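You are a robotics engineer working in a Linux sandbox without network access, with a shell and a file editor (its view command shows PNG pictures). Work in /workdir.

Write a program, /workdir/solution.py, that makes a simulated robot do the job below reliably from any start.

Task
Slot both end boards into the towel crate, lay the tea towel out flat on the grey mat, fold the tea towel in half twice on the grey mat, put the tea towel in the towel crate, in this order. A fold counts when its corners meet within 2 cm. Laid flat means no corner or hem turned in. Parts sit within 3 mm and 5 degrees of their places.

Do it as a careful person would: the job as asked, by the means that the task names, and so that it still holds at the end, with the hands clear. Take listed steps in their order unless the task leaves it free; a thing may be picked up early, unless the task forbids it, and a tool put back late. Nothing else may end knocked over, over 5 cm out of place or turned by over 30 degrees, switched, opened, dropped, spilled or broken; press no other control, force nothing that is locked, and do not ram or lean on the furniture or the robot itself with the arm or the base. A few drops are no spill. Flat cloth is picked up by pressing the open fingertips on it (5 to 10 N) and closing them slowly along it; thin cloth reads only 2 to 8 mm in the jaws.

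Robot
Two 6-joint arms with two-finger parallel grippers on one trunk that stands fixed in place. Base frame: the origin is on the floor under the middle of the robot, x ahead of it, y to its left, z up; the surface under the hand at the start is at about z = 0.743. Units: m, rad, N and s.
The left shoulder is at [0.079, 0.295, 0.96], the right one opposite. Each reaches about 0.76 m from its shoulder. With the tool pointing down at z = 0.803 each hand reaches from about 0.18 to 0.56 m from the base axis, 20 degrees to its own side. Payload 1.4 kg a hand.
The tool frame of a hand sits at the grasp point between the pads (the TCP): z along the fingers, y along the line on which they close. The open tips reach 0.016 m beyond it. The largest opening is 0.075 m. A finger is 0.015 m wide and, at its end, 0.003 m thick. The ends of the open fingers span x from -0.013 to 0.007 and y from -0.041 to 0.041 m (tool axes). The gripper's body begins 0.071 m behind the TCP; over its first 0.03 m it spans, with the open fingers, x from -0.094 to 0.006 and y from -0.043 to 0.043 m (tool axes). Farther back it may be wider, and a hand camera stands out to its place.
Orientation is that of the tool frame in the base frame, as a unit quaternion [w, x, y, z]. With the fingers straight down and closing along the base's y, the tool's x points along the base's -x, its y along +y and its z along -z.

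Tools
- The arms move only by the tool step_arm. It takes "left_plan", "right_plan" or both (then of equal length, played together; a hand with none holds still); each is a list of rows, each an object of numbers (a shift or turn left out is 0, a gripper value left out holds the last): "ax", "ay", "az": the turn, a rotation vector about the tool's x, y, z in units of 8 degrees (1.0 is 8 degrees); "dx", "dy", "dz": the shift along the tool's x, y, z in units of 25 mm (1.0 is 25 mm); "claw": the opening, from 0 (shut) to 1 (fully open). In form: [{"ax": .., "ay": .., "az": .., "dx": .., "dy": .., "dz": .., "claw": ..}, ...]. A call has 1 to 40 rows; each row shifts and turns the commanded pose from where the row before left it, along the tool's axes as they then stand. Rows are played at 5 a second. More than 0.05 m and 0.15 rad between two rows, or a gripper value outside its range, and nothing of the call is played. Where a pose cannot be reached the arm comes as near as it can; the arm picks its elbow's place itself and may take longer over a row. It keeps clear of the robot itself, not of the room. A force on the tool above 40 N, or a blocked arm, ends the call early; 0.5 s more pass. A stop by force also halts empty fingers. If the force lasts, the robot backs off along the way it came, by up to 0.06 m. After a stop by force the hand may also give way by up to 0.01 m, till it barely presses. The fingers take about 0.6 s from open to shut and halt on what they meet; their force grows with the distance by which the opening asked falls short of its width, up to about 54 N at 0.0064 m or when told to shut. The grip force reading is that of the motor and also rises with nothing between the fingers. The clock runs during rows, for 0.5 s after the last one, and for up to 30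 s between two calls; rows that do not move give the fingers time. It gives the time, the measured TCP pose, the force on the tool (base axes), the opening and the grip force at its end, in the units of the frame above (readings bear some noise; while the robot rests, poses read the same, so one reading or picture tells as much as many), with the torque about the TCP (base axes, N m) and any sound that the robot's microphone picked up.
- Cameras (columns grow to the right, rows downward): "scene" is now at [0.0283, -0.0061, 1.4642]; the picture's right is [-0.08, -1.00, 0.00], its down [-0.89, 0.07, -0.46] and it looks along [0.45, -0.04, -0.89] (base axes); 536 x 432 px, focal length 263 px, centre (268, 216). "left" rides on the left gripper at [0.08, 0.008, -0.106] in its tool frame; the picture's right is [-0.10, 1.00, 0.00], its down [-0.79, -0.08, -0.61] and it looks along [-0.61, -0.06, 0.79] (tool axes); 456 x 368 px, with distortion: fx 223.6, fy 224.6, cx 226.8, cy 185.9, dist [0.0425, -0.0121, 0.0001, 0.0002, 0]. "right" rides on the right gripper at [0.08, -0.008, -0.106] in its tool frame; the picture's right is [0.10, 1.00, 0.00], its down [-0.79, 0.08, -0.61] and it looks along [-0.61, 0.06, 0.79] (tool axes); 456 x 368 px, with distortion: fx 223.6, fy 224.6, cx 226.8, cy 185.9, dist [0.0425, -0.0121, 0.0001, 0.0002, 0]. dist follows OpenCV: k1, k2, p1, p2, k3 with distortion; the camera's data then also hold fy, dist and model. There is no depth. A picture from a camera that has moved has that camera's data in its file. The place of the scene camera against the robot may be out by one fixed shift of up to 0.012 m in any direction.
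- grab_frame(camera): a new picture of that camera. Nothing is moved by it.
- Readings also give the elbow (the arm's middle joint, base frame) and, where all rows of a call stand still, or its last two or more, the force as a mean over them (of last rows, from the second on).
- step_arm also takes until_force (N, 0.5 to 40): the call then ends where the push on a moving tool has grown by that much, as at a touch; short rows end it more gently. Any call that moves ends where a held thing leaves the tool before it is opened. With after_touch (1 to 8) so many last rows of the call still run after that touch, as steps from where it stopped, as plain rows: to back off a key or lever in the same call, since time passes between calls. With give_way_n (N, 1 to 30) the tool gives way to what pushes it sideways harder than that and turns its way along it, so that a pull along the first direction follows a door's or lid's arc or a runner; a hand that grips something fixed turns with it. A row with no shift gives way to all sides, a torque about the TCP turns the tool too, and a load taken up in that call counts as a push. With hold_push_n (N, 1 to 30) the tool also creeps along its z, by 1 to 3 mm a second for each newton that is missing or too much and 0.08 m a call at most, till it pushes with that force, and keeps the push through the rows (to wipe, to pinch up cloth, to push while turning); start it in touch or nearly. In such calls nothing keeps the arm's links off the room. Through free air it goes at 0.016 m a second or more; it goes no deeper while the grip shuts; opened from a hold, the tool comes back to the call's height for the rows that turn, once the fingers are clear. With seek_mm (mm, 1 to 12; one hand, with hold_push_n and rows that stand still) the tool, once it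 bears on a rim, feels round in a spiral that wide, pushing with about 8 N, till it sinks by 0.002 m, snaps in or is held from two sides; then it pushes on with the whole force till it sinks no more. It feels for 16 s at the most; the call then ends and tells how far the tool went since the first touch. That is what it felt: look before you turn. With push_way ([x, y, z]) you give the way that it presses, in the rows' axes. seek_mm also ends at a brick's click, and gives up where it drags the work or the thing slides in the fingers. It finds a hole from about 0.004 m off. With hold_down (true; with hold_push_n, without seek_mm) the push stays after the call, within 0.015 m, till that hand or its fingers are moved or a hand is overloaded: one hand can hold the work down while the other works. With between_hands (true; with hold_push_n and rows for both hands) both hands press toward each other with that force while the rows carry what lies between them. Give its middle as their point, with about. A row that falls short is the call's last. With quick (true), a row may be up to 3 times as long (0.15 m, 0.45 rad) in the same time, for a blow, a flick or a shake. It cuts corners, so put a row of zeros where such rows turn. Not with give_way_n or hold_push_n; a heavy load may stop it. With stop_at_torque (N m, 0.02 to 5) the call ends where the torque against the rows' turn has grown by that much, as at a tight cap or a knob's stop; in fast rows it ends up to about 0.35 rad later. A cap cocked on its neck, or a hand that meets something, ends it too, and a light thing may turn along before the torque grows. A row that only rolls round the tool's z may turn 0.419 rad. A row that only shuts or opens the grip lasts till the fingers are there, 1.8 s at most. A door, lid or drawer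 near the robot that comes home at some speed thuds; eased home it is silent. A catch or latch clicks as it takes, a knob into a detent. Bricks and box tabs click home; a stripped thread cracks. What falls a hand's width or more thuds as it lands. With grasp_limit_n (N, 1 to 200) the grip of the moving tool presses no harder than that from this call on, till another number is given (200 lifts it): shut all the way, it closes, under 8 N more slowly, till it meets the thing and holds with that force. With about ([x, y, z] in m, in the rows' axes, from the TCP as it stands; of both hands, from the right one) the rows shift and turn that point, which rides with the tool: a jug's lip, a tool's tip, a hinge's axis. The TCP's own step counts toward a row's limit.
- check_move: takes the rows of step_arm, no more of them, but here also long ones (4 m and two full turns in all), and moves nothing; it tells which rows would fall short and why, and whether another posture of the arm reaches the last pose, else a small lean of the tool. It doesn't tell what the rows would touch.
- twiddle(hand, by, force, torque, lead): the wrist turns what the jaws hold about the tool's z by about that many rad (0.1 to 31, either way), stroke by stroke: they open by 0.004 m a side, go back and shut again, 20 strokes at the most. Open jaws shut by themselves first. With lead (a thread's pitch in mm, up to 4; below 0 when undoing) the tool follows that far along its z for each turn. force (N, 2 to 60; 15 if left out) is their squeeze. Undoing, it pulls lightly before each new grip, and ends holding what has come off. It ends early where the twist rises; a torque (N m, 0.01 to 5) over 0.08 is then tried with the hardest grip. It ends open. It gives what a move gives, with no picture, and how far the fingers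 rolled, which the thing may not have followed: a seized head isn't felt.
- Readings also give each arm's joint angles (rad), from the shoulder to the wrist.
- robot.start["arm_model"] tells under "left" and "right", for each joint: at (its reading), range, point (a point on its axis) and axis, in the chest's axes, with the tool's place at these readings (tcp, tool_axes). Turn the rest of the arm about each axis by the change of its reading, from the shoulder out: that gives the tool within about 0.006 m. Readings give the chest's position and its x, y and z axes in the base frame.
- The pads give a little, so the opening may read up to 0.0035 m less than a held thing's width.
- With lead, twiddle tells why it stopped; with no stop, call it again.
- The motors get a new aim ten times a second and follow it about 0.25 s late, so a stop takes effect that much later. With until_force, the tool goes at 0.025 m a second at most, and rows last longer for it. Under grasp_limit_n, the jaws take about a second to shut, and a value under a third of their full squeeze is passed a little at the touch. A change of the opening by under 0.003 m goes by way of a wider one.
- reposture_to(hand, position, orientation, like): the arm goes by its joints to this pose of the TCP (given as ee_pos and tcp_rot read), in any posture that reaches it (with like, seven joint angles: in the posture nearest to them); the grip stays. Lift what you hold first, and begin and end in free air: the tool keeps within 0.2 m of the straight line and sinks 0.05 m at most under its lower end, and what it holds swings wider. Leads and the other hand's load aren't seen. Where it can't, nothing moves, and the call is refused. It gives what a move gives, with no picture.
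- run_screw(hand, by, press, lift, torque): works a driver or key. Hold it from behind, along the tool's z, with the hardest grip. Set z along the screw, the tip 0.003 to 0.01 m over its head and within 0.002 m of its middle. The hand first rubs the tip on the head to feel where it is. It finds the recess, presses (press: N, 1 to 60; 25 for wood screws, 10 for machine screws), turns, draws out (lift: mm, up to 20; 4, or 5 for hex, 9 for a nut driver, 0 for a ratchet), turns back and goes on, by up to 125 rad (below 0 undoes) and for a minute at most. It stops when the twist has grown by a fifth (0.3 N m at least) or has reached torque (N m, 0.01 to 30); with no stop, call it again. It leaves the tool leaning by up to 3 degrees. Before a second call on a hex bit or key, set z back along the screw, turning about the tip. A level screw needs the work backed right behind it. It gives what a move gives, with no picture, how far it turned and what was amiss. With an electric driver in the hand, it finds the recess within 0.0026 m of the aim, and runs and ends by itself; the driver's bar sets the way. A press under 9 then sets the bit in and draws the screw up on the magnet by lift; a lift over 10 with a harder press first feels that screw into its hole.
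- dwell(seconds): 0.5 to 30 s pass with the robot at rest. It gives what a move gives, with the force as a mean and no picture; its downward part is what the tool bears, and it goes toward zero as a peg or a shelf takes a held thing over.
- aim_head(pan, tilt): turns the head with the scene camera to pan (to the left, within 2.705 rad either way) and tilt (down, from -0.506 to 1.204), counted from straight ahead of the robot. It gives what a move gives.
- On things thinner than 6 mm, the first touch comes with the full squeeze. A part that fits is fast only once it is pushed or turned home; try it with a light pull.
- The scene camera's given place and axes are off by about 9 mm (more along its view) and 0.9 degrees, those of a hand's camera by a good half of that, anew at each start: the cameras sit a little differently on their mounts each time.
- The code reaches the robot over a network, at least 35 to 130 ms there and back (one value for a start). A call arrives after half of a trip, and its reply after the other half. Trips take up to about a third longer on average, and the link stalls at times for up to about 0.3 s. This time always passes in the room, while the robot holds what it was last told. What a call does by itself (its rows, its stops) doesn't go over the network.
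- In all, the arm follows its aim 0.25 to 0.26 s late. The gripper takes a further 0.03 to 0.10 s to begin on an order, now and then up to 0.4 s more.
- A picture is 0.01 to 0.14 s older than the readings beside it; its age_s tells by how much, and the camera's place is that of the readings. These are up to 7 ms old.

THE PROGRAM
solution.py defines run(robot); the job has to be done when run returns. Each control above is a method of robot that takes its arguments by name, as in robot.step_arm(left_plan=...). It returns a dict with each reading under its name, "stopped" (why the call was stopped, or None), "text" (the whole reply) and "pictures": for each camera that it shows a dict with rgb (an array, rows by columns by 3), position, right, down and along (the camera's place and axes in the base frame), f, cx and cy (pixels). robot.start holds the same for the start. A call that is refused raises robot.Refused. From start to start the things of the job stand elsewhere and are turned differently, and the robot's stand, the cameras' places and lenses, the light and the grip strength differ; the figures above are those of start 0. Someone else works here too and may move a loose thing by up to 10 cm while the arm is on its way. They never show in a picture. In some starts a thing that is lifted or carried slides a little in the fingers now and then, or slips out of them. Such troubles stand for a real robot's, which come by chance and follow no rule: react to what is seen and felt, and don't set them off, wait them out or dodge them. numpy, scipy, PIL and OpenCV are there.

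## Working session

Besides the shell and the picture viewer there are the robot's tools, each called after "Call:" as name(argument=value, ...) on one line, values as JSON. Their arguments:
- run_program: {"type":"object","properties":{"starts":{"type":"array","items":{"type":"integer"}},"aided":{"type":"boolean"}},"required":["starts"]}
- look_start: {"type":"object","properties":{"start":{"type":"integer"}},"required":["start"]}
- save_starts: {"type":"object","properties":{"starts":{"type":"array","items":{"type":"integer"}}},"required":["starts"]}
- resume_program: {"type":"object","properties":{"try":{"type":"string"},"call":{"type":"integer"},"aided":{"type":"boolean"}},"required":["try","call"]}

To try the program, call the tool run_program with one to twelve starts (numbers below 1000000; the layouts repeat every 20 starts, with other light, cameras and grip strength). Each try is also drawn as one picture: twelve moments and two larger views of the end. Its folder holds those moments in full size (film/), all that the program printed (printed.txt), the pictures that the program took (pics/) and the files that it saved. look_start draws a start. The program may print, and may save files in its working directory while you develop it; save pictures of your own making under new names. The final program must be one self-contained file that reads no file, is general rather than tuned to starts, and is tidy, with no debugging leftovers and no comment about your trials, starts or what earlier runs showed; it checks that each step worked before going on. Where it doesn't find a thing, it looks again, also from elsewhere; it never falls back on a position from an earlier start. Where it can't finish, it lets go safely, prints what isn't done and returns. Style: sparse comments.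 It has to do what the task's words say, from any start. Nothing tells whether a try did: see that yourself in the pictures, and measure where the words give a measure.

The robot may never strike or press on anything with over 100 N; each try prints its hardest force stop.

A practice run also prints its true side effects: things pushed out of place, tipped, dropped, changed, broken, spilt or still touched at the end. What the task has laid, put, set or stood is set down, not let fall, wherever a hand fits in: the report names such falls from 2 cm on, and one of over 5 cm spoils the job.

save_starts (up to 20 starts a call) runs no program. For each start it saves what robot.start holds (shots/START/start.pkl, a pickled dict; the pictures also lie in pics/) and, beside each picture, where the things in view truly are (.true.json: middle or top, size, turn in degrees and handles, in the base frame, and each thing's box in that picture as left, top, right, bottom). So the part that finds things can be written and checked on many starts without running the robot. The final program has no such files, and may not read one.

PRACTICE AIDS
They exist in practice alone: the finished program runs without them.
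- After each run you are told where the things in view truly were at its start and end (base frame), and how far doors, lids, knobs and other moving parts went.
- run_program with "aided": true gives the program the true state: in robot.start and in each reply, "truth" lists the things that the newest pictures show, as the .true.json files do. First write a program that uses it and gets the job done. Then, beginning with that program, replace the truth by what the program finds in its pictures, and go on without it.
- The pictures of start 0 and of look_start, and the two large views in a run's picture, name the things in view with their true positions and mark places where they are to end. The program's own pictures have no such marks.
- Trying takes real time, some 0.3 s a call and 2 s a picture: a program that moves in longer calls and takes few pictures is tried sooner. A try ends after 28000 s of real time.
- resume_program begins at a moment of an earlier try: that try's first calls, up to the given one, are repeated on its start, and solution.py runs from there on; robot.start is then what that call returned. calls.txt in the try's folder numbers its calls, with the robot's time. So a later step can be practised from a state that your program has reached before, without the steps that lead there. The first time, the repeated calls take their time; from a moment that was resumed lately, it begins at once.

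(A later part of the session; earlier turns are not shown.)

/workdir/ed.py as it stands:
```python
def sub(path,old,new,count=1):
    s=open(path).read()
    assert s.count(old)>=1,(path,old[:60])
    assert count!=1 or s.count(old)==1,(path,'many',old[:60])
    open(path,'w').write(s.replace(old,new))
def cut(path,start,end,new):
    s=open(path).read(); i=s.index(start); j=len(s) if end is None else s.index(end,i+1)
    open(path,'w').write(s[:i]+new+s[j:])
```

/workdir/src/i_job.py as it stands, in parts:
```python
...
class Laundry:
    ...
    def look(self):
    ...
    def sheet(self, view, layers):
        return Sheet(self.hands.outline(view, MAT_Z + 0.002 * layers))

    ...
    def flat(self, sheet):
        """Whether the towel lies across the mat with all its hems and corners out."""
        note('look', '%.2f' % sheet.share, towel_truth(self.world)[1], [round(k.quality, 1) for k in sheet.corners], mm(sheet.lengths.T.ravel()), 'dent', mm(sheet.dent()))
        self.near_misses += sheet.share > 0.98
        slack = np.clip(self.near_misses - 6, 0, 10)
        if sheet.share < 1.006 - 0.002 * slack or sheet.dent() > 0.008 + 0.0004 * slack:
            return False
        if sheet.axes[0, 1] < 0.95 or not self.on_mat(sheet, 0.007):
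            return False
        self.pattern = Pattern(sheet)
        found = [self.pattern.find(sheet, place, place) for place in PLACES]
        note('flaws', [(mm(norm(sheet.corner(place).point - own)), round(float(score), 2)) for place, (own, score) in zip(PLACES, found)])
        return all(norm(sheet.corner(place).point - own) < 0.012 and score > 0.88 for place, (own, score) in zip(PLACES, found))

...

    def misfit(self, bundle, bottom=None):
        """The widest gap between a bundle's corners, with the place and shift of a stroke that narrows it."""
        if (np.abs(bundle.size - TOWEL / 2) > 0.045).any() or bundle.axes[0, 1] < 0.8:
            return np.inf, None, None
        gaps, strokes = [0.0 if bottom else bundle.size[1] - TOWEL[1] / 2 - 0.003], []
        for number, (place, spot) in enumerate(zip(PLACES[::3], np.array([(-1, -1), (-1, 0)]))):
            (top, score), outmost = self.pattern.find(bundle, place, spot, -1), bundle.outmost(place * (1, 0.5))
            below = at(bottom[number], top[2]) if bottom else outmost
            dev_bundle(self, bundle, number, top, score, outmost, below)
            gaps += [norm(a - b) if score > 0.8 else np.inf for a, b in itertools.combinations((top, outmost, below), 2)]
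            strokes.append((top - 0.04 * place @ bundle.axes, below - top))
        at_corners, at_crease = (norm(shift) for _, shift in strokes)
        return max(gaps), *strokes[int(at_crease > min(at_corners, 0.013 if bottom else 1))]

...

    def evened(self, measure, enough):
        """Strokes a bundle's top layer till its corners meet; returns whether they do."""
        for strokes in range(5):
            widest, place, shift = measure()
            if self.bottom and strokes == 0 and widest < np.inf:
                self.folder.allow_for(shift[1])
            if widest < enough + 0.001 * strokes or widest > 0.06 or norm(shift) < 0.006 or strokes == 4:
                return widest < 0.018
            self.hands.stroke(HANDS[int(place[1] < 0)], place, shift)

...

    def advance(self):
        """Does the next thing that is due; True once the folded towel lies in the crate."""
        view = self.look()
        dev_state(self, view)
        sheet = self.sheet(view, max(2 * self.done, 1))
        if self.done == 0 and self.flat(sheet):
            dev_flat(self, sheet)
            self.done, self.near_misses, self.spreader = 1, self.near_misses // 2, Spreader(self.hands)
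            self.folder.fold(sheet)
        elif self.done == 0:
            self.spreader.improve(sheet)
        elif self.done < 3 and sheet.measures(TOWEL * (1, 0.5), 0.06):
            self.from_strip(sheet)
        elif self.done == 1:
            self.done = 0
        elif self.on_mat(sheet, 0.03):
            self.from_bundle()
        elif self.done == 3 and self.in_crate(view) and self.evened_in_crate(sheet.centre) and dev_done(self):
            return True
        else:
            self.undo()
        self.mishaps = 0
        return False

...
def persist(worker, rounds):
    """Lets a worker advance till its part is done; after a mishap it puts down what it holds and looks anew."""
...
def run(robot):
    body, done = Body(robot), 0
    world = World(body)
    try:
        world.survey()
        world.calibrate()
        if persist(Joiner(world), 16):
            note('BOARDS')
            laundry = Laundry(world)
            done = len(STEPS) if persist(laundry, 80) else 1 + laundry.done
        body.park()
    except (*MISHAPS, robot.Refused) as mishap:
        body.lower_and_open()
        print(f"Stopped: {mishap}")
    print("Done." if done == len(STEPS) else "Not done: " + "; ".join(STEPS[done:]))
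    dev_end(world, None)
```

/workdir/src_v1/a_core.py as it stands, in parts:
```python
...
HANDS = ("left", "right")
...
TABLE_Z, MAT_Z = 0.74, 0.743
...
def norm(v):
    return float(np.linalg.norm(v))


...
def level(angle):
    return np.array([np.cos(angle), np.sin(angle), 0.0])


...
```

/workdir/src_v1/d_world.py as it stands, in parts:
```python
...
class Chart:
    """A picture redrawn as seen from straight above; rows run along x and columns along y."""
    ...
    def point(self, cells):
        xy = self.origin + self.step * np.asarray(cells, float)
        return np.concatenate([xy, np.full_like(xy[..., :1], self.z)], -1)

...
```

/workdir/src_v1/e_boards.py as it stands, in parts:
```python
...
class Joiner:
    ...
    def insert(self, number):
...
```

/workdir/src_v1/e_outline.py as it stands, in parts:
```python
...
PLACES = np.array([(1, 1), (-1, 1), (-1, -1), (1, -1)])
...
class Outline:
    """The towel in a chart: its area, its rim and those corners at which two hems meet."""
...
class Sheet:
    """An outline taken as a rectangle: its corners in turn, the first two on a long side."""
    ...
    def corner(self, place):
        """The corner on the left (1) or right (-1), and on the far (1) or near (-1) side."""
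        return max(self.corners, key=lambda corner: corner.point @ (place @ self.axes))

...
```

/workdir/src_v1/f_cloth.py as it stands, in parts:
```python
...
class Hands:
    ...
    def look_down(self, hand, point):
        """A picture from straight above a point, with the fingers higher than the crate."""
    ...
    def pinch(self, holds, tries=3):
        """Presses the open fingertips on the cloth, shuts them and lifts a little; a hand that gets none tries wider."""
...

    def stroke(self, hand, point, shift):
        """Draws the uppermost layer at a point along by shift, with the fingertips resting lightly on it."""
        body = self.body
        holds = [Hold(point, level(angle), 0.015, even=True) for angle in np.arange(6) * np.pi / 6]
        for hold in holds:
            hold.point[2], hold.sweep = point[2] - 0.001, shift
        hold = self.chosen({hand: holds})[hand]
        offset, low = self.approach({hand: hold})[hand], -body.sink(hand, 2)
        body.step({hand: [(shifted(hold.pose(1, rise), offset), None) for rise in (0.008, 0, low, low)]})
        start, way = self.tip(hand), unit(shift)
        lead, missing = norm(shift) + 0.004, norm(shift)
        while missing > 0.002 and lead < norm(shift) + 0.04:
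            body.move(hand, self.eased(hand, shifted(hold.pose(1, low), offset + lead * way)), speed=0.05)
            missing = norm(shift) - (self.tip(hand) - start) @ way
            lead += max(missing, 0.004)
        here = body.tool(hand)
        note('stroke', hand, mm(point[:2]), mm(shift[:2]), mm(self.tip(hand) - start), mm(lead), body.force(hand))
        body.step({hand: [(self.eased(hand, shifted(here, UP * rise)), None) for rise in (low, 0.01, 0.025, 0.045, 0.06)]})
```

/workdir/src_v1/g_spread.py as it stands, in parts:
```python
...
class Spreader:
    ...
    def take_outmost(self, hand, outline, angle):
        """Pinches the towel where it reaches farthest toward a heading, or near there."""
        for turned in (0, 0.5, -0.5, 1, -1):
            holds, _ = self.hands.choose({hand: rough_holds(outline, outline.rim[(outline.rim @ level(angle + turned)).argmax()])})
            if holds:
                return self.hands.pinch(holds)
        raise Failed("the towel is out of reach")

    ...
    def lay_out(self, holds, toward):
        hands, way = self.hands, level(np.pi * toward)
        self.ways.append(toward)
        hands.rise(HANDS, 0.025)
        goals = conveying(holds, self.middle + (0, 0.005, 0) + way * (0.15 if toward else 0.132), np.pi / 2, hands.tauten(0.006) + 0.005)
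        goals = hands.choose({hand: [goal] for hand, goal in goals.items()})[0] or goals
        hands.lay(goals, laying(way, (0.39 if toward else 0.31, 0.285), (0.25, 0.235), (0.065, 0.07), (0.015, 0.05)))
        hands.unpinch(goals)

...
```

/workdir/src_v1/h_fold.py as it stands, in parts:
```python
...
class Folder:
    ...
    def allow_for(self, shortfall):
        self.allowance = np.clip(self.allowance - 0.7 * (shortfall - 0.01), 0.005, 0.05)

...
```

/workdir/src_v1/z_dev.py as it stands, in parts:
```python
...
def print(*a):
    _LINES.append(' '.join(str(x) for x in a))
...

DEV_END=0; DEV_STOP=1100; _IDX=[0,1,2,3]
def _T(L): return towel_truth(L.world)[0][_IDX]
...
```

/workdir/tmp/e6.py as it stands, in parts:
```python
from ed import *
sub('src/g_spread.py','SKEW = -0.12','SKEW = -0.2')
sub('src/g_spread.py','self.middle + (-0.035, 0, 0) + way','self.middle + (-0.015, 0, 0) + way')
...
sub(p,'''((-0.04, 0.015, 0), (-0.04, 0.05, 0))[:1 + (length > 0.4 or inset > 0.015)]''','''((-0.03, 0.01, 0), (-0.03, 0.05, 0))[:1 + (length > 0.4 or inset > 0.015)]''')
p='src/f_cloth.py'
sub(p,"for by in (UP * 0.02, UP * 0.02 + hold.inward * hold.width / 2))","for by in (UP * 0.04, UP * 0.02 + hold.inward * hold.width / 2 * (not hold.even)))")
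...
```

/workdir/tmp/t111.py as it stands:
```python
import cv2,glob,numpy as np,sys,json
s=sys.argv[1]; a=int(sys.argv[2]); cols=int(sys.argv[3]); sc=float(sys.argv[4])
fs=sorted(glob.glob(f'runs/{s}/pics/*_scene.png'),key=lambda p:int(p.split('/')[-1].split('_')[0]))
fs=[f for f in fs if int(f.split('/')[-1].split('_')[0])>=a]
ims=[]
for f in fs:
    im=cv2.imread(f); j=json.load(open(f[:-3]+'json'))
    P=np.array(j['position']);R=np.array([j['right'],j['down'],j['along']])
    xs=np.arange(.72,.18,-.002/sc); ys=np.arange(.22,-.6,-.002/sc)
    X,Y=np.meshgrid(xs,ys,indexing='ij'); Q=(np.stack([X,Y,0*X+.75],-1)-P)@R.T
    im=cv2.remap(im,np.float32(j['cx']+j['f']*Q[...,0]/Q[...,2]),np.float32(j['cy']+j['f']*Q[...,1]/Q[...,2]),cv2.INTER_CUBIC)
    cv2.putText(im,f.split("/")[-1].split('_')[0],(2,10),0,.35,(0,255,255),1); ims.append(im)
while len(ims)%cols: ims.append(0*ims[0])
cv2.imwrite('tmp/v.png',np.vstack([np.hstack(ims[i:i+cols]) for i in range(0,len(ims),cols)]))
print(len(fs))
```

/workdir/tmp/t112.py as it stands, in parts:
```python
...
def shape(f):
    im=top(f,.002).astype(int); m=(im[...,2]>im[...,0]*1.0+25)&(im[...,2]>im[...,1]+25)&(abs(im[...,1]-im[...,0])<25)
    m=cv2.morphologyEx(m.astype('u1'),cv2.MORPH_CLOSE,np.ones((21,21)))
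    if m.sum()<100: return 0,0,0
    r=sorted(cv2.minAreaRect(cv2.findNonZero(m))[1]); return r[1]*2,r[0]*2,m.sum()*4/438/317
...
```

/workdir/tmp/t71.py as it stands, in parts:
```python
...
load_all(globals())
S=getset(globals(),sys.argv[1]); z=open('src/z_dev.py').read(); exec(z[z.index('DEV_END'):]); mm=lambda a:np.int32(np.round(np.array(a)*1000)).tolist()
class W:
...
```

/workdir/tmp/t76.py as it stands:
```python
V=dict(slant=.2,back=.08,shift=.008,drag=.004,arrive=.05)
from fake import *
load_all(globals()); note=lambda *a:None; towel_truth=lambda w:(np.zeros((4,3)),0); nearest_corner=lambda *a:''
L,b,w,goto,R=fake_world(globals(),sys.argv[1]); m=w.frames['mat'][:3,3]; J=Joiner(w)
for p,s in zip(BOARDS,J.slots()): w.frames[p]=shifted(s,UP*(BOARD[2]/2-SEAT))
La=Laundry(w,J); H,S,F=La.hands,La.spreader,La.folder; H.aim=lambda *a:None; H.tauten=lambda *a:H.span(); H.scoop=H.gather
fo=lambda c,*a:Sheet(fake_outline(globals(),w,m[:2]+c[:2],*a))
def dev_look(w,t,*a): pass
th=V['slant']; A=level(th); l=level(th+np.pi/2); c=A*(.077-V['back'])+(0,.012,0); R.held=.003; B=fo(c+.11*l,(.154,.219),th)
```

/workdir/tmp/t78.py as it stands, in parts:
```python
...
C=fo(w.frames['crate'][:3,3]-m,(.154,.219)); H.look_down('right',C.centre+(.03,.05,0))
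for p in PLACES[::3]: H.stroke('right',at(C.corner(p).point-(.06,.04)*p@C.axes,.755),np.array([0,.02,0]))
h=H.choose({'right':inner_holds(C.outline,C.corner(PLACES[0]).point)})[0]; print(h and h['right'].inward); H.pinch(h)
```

```bash
cd /workdir; grep -h -B2 "FLAT" runs/099_*/out.txt runs/09[0-8]_*/out.txt | grep " look " | cut -d']' -f2- | cut -c1-90
```

```text
 look 1.02 1.0 [0.9, 0.7, 0.8, 0.8] [436, 443, 318, 321] dent 3
 look 1.02 1.0 [0.8, 0.6, 0.8, 0.9] [437, 443, 322, 321] dent 5
 look 1.02 1.0 [0.9, 0.6, 0.7, 0.9] [440, 436, 325, 320] dent 3
 look 1.01 0.98 [0.9, 0.9, 0.9, 0.9] [437, 436, 316, 322] dent 5
 look 1.02 1.0 [0.9, 0.8, 0.8, 0.9] [439, 441, 318, 319] dent 3
 look 1.03 1.0 [0.8, 0.7, 0.8, 0.9] [438, 441, 323, 325] dent 3
 look 1.02 1.0 [0.8, 0.7, 1.0, 0.7] [440, 441, 318, 321] dent 3
 look 1.01 1.0 [0.9, 0.6, 0.9, 0.7] [431, 443, 322, 318] dent 5
 look 1.02 1.0 [1.0, 0.9, 0.6, 0.9] [438, 443, 327, 323] dent 4
 look 1.01 1.0 [0.8, 0.8, 0.9, 1.0] [431, 441, 324, 312] dent 5
 look 1.02 1.0 [0.9, 0.7, 0.8, 0.5] [438, 444, 324, 325] dent 5
 look 1.02 1.0 [0.9, 0.5, 0.9, 0.9] [431, 442, 323, 324] dent 5
 look 1.03 1.0 [0.9, 0.7, 0.7, 0.9] [437, 441, 325, 324] dent 2
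 look 1.02 1.0 [0.8, 0.6, 0.6, 0.8] [440, 441, 325, 320] dent 4
 look 1.01 0.99 [0.9, 0.7, 0.6, 0.7] [434, 443, 325, 317] dent 6
 look 1.01 1.0 [0.5, 0.8, 0.9, 0.8] [435, 440, 315, 323] dent 6
 look 1.02 1.0 [0.8, 0.8, 0.7, 0.9] [436, 443, 321, 320] dent 4
 look 1.02 0.99 [0.8, 0.7, 0.8, 0.8] [439, 444, 321, 321] dent 4
 look 1.03 0.98 [0.7, 0.0, 0.8, 0.9] [412, 433, 312, 315] dent 10
 look 1.03 0.99 [0.5, 0.6, 0.5, 0.7] [431, 429, 317, 310] dent 8
 look 1.06 1.0 [0.9, 0.8, 0.4, 0.9] [436, 444, 319, 322] dent 4
 look 1.02 0.97 [0.6, 0.6, 0.4, 0.8] [433, 437, 311, 311] dent 12
 look 1.02 0.98 [0.9, 0.8, 0.9, 0.7] [432, 437, 317, 316] dent 9
 look 1.00 0.97 [0.6, 0.6, 0.7, 0.7] [425, 437, 315, 311] dent 11
 look 1.04 0.98 [0.0, 0.9, 0.8, 0.9] [428, 433, 319, 288] dent 12
 look 1.03 0.98 [0.6, 0.8, 0.7, 0.7] [432, 438, 310, 311] dent 9
 look 1.05 1.0 [0.8, 0.8, 0.9, 0.8] [435, 439, 320, 323] dent 3
 look 1.02 0.98 [0.7, 0.9, 0.2, 0.9] [432, 430, 309, 319] dent 8
 look 1.05 1.0 [0.9, 0.8, 0.6, 0.9] [436, 440, 319, 320] dent 3
 look 1.06 1.0 [0.7, 0.6, 0.7, 0.7] [428, 443, 328, 318] dent 9
 look 1.05 0.98 [0.8, 0.7, 0.5, 0.0] [433, 435, 323, 314] dent 10
 look 1.04 0.76 [0.4, 0.7, 0.8, 0.5] [430, 443, 321, 306] dent 8
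 look 1.03 0.76 [0.4, 0.4, 0.0, 0.8] [430, 425, 314, 314] dent 12
 look 1.03 1.0 [0.8, 0.7, 0.9, 0.7] [430, 437, 309, 316] dent 5
 look 1.03 0.98 [0.7, 0.8, 0.9, 0.9] [433, 428, 312, 316] dent 7
 look 1.04 0.98 [0.4, 0.7, 0.9, 0.9] [426, 435, 320, 312] dent 6
 look 1.05 1.0 [1.0, 0.7, 0.9, 0.9] [439, 442, 319, 324] dent 3
 look 1.05 1.0 [0.9, 0.8, 0.7, 0.8] [439, 444, 320, 322] dent 4
 look 1.03 1.0 [0.6, 0.7, 0.9, 0.9] [434, 439, 318, 307] dent 10
 look 1.06 1.0 [0.8, 0.5, 0.9, 0.9] [440, 444, 324, 326] dent 3
 look 1.06 1.0 [0.6, 0.7, 0.8, 0.9] [443, 437, 324, 323] dent 3
 look 1.04 0.99 [0.8, 0.7, 0.9, 0.7] [438, 443, 324, 316] dent 3
 look 1.06 0.99 [0.9, 0.7, 0.8, 0.8] [437, 441, 322, 320] dent 4
 look 1.07 1.0 [0.6, 0.7, 0.8, 0.8] [439, 445, 322, 329] dent 1
 look 1.06 1.0 [0.7, 0.6, 0.8, 0.6] [441, 445, 324, 325] dent 3
 look 1.06 0.98 [0.9, 0.8, 0.9, 0.6] [439, 444, 320, 326] dent 2
 look 1.06 1.0 [0.9, 0.7, 0.8, 0.8] [440, 442, 324, 324] dent 2
 look 1.03 0.99 [0.9, 0.5, 0.8, 0.0] [431, 436, 310, 300] dent 6
 look 1.03 1.0 [0.9, 0.6, 0.9, 0.8] [438, 441, 310, 319] dent 7
 look 1.06 1.0 [0.9, 0.8, 0.9, 0.7] [440, 442, 322, 325] dent 2
 look 1.04 0.99 [0.9, 0.9, 0.9, 0.9] [436, 440, 317, 320] dent 3
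 look 1.05 1.0 [0.9, 0.6, 0.7, 0.9] [439, 438, 327, 322] dent 3
 look 1.01 0.96 [0.9, 0.6, 0.5, 0.7] [440, 432, 321, 298] dent 8
 look 1.03 0.99 [0.9, 0.7, 0.7, 0.9] [434, 439, 317, 315] dent 5
 look 1.04 0.99 [0.8, 0.8, 0.9, 0.9] [435, 439, 319, 318] dent 4
```

```bash
cd /workdir; ./py tmp/t112.py 100 1
```

```text
(no output)
```

View /workdir/tmp/v.png

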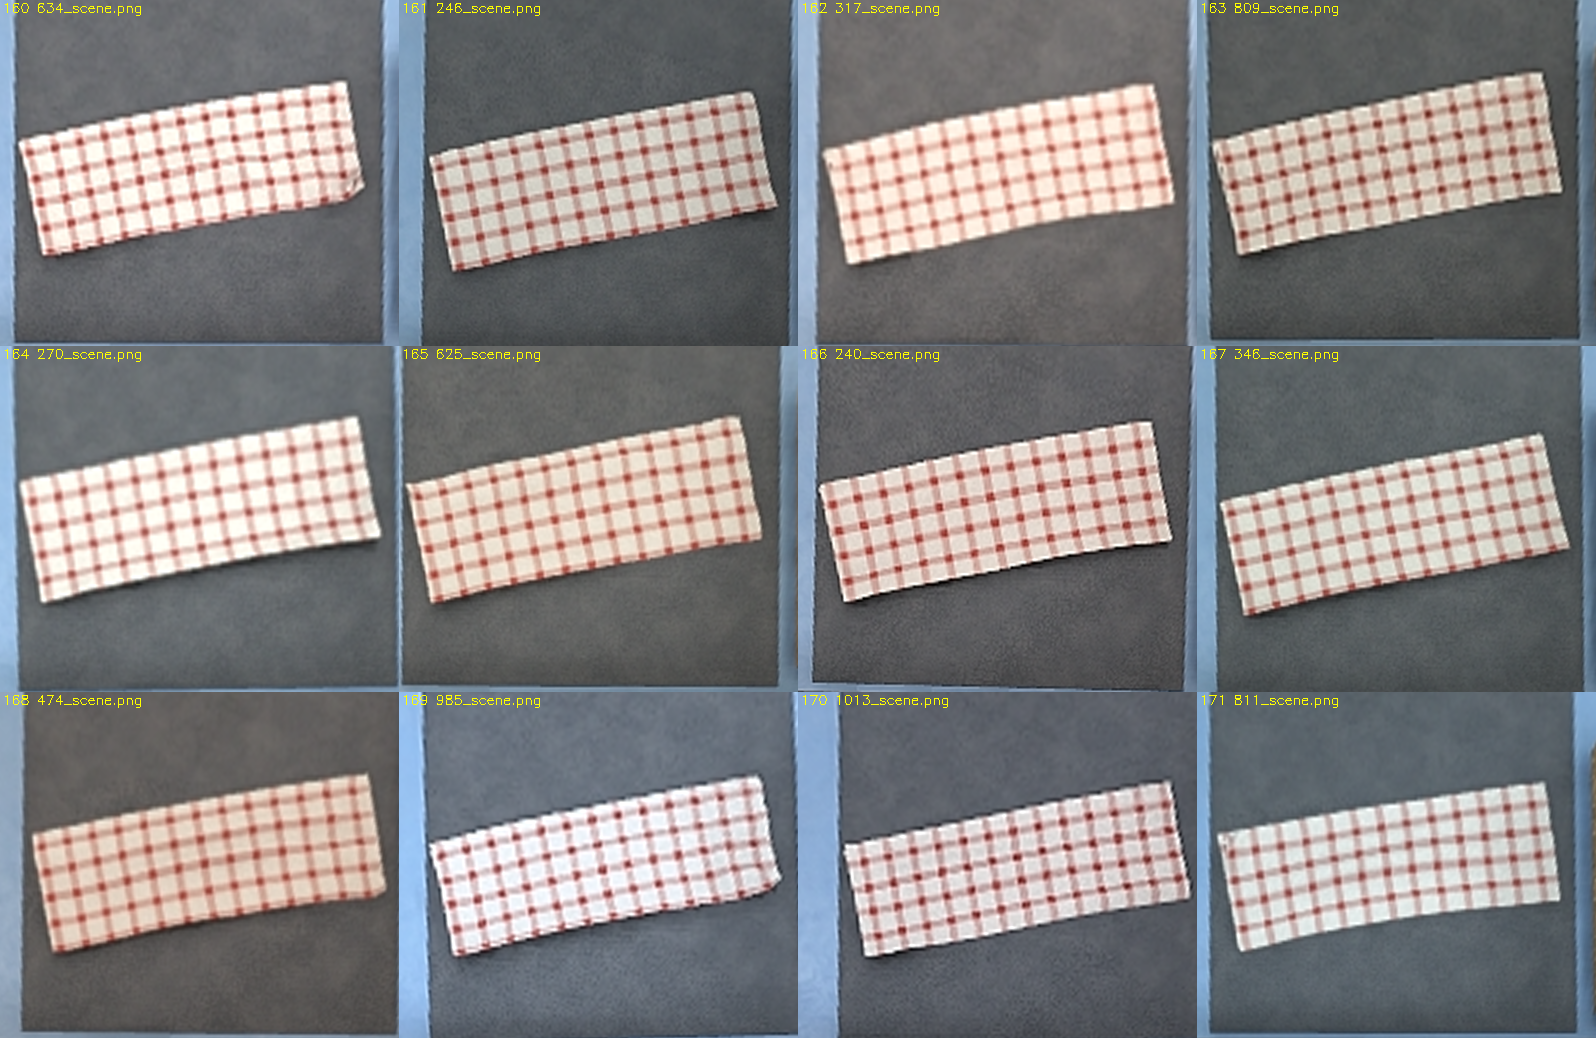

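```bash
cd /workdir; for s in 160 163 165 168 170; do python3 tmp/t111.py 100_start$s 140 12 0.36; cp tmp/v.png tmp/m$s.png; done; python3 - <<'E'
import cv2,numpy as np
def cat(L,o):
    ims=[]
    for s in L:
        im=cv2.imread(f'tmp/m{s}.png'); ims+=[im,np.full((4,im.shape[1],3),255,'u1')]
    cv2.imwrite(o,np.vstack(ims))
cat((160,163,165),'tmp/v.png'); cat((168,170),'tmp/v2.png')
E
```

```text
41
51
49
31
90
```

View /workdir/tmp/v.png

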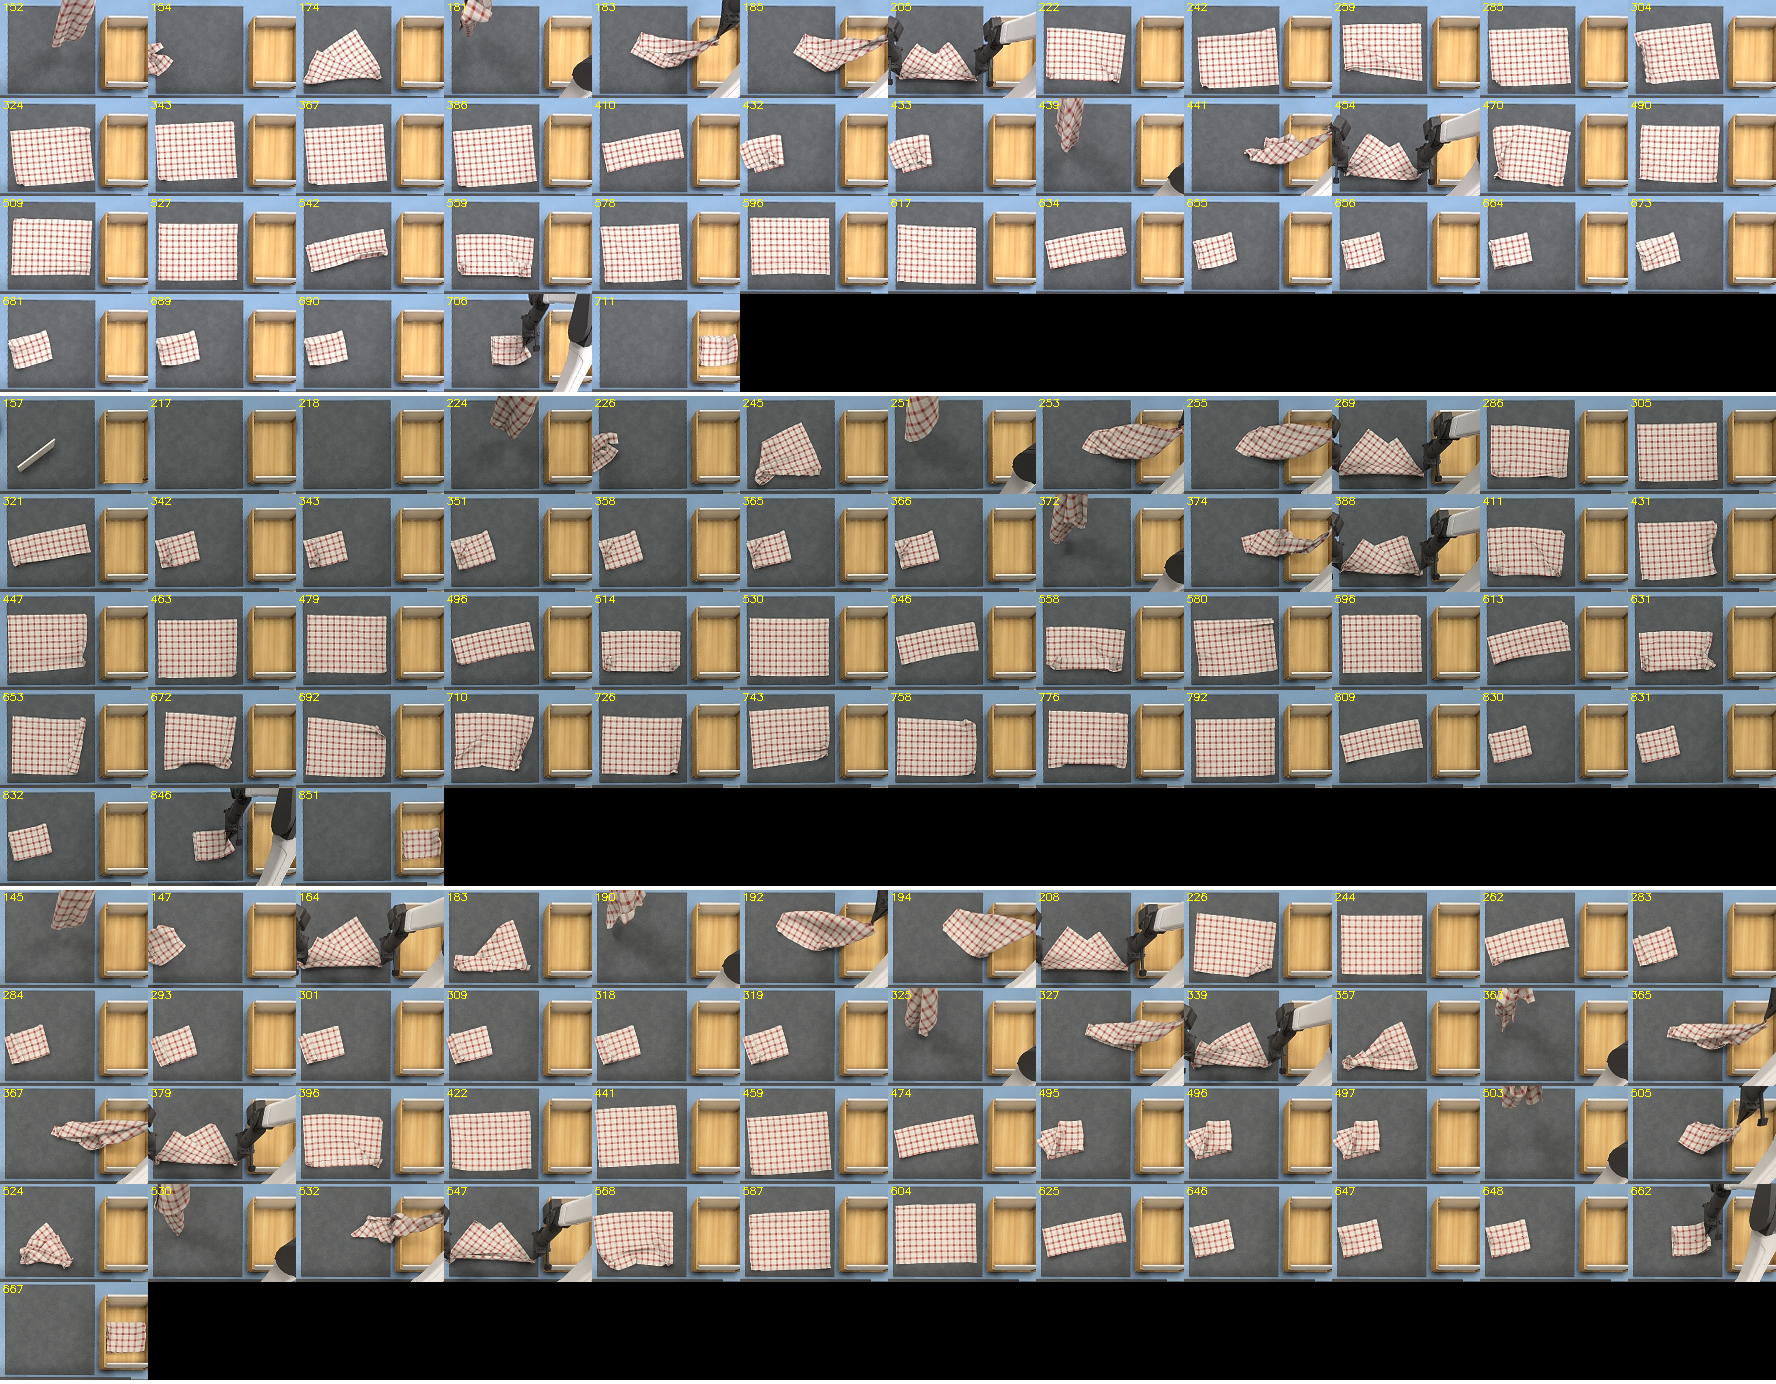

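View /workdir/tmp/v2.png

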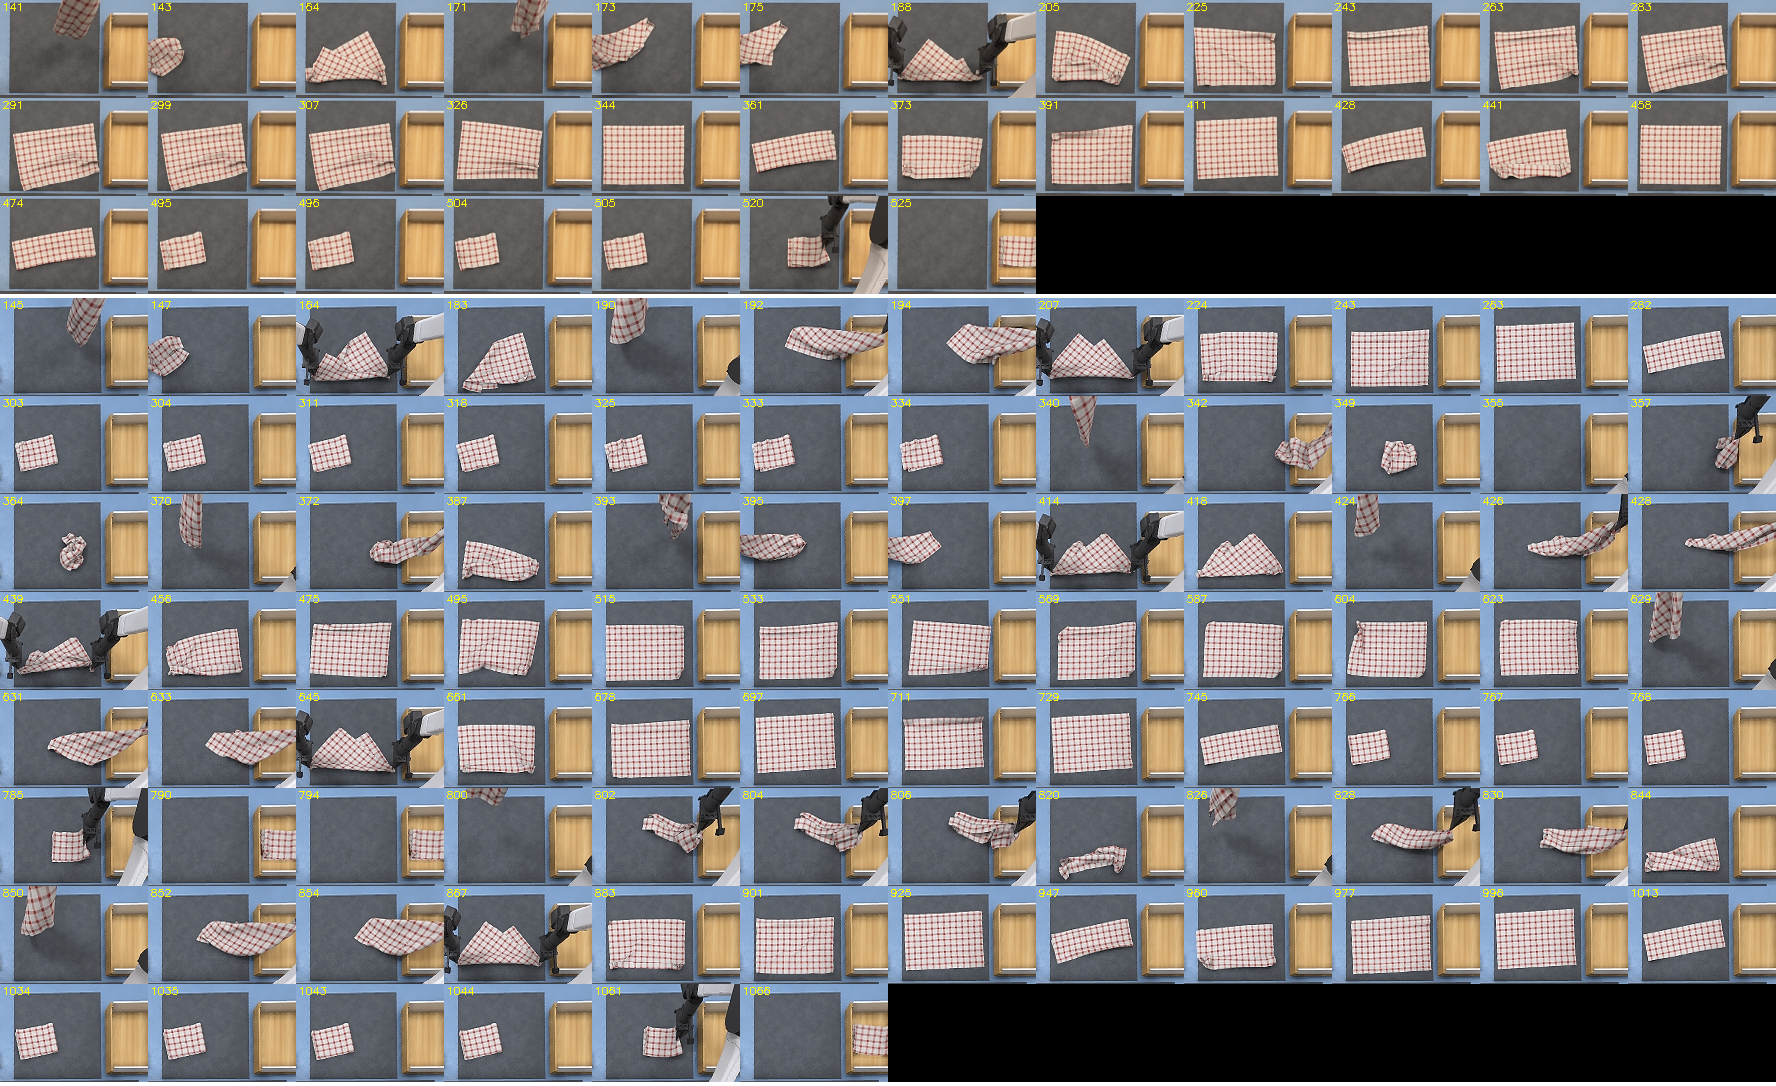

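```bash
cd /workdir; python3 - <<'E'
import pickle
L=pickle.load(open('runs/103_start1/log.pkl','rb'))
for i,(n,kw,o) in enumerate(L):
    for t in o.get('truth',[]):
        if t['name']=='towel crate' and i in(0,1,2,4,23,24,25): print(i,t.get('top',t.get('centre')))
E
sed -n '/^2[5-8][0-9] /p' runs/100_start168/calls.txt | tr '\n' ';'
cat > tmp/e.py <<'E'
from ed import *
p='src/i_job.py'
sub(p,"if sheet.axes[0, 1] < 0.95 or not","if sheet.square < 0.2 or sheet.axes[0, 1] < 0.95 or not")
sub(p,"def misfit(self, bundle, bottom=None):","def misfit(self, bundle, bottom):")
cut(p,"    def evened(self, measure, enough):","    def advance(self):",'''    def evened(self, seen, enough):
        """Strokes a bundle's top layer till its corners meet and pats them down; returns whether they do meet."""
        for strokes in range(5):
            bundle = seen()
            widest, place, shift = self.misfit(bundle, self.bottom)
            if self.bottom and strokes == 0 and widest < np.inf:
                self.folder.allow_for(shift[1])
            if widest < enough + 0.001 * strokes or widest > 0.06 or norm(shift) < 0.006 or strokes == 4:
                break
            self.hands.stroke(place, shift)
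        if widest > 0.03:
            return False
        self.hands.stroke(bundle.corner(PLACES[0]).point - 0.022 * PLACES[0] @ bundle.axes, np.zeros(3))
        return self.misfit(seen(), self.bottom)[0] < 0.018

    def evened_on_mat(self):
        return self.evened(lambda: self.sheet(self.look(), 4), 0.015)

    def evened_in_crate(self, centre):
        def seen():
            above = self.hands.look_down("right", centre + (0.03, 0.05, 0))
            return Sheet(Outline(Chart(above, MAT_Z + 0.012, centre, 0.36, 0.001)))

        return self.evened(seen, 0.008)

''')
sub(p,"persist(laundry, 80)","persist(laundry, 150)")
p='src/f_cloth.py'
sub(p,'''    def stroke(self, hand, point, shift):
        """Draws the uppermost layer at a point along by shift, with the fingertips resting lightly on it."""
        body = self.body
''','''    def stroke(self, point, shift):
        """Draws the uppermost layer at a point along by shift, with the fingertips resting lightly on it."""
        body, hand = self.body, HANDS[int(point[1] < 0)]
''')
p='src/g_spread.py'
sub(p,'''        hands.pinch(holds)
        self.lay_out(holds, toward)''','''        self.ways.append(toward)
        hands.pinch(holds)
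        self.lay_out(holds, toward)''')
sub(p,'''        hands, way = self.hands, level(np.pi * toward)
        self.ways.append(toward)
''','''        hands, way = self.hands, level(np.pi * toward)
''')
E
python3 -c "import sys;sys.path.insert(0,'.');exec(open('tmp/e.py').read())"; diff -r src src_v1 | grep -c '^[<>]'; grep -n "def advance" -B3 src/i_job.py; cat tmp/x10.py
```

```text
0 [0.4, -0.47, 0.748]
0 [0.4, -0.47, 0.77]
1 [0.4, -0.47, 0.748]
1 [0.4, -0.47, 0.77]
2 [0.4, -0.47, 0.748]
2 [0.4, -0.47, 0.77]
4 [0.4, -0.47, 0.748]
4 [0.4, -0.47, 0.77]
23 [0.4, -0.47, 0.748]
23 [0.4, -0.47, 0.77]
24 [0.4, -0.47, 0.748]
24 [0.4, -0.47, 0.77]
25 [0.4, -0.47, 0.748]
25 [0.4, -0.47, 0.77]
250 477.4 s step_arm;251 477.5 s grab_frame;252 477.7 s grab_frame;253 478.6 s step_arm;254 479.6 s step_arm;255 480.8 s step_arm;256 486.2 s step_arm;257 486.3 s grab_frame;258 492.8 s step_arm;259 492.9 s grab_frame;260 493.1 s grab_frame;261 494.0 s step_arm;262 495.0 s step_arm;263 496.1 s step_arm;264 501.7 s step_arm;265 501.8 s grab_frame;266 508.4 s step_arm;267 508.5 s grab_frame;268 508.7 s grab_frame;269 510.1 s step_arm;270 511.0 s step_arm;271 512.2 s step_arm;272 518.0 s step_arm;273 518.0 s grab_frame;274 524.4 s step_arm;275 524.6 s grab_frame;276 524.8 s grab_frame;277 526.1 s step_arm;278 531.2 s step_arm;279 532.2 s step_arm;280 533.0 s step_arm;281 533.8 s step_arm;282 534.5 s step_arm;283 535.4 s step_arm;284 539.5 s step_arm;285 544.5 s step_arm;286 549.1 s step_arm;287 549.9 s step_arm;288 550.7 s step_arm;289 552.3 s step_arm;35
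100-
101-        return self.evened(seen, 0.008)
102-
103:    def advance(self):
```

```bash
cd /workdir; cat > tmp/e.py <<'E'
from ed import *
sub('src/i_job.py',"self.hands.stroke(bundle.corner(PLACES[0]).point - 0.022 * PLACES[0] @ bundle.axes, np.zeros(3))","self.hands.pat(bundle.corner(PLACES[0]).point - 0.022 * PLACES[0] @ bundle.axes)")
open('src/f_cloth.py','a').write('''
    def pat(self, point):
        self.stroke(point, np.zeros(3))
''')
sub('src/z_dev.py','DEV_END=0; DEV_STOP=1100','DEV_END=800; DEV_STOP=1150')
E
python3 -c "import sys;sys.path.insert(0,'.');exec(open('tmp/e.py').read())"; tail -6 src/f_cloth.py; ./mkall tmp/x10.py; python3 -m py_compile solution.py; timeout 300 ./py tmp/t78.py 018_start1 | tail -5
```

```text
        here = body.tool(hand)
        note('stroke', hand, mm(point[:2]), mm(shift[:2]), mm(self.tip(hand) - start), mm(lead), body.force(hand))
        body.step({hand: [(self.eased(hand, shifted(here, UP * rise)), None) for rise in (low, 0.01, 0.025, 0.045, 0.06)]})

    def pat(self, point):
        self.stroke(point, np.zeros(3))
pinch {'left': ([344, 154], 0, 0.042, 0.97, '', 0.003), 'right': ([344, -258], 0, 0.042, 0.97, '', 0.003)}
lags [0, 0]
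again
strip
stow
Traceback (most recent call last):
  File "/workdir/tmp/t78.py", line 7, in <module>
    for p in PLACES[::3]: H.stroke('left',B.corner(p).point-.04*p@B.axes,np.array([0,.02,0]))
                          ~~~~~~~~^^^^^^^^^^^^^^^^^^^^^^^^^^^^^^^^^^^^^^^^^^^^^^^^^^^^^^^^^^^
TypeError: Hands.stroke() takes 3 positional arguments but 4 were given
```

```bash
cd /workdir; sed -i "s/H.stroke('left',/H.stroke(/; s/H.stroke('right',/H.stroke(/" tmp/t78.py; cat tmp/t78.py | cut -c1-250; echo "H.pat(np.array([.465,-.372,.755])); print('pat ok')" >> tmp/t78.py;  timeout 300 ./py tmp/t78.py 018_start1 | tail -5
```

```text
exec(open('tmp/t76.py').read())
for a,t in ((0,[]),(1,[]),(0,[False]*3),(1,[False]*3)):
    V.update(askew=a,arrive=.06,retreat=.02,inset=.02,drag=.022); S.ways=t; b.park(); note=lambda *a:print(*[str(x)[:200] for x in a[:2]]); S.relay(fo((0,.01),(.308,.438)))
V['askew']=0; note=lambda *a:None
b.park(); F.fold(fo((0,.01),(.308,.438))); b.park(); print('again'); F.fold_again(fo(c,(.154,.438),th)); b.park()
print('strip'); S.open_strip(fo(c,(.154,.438),th)); b.park(); print('stow')
for p in PLACES[::3]: H.stroke(B.corner(p).point-.04*p@B.axes,np.array([0,.02,0]))
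b.park(); F.stow(B); b.park()
C=fo(w.frames['crate'][:3,3]-m,(.154,.219)); H.look_down('right',C.centre+(.03,.05,0))
for p in PLACES[::3]: H.stroke(at(C.corner(p).point-(.06,.04)*p@C.axes,.755),np.array([0,.02,0]))
h=H.choose({'right':inner_holds(C.outline,C.corner(PLACES[0]).point)})[0]; print(h and h['right'].inward); H.pinch(h)
stow
  tight stow <module> right [ 0.408 -0.563  0.779] [ 0.422  0.151 -0.001]
  tight stow <module> right [ 0.408 -0.558  0.779] [ 0.436  0.151 -0.001]
[-1.     -0.0044  0.    ]
pat ok
```

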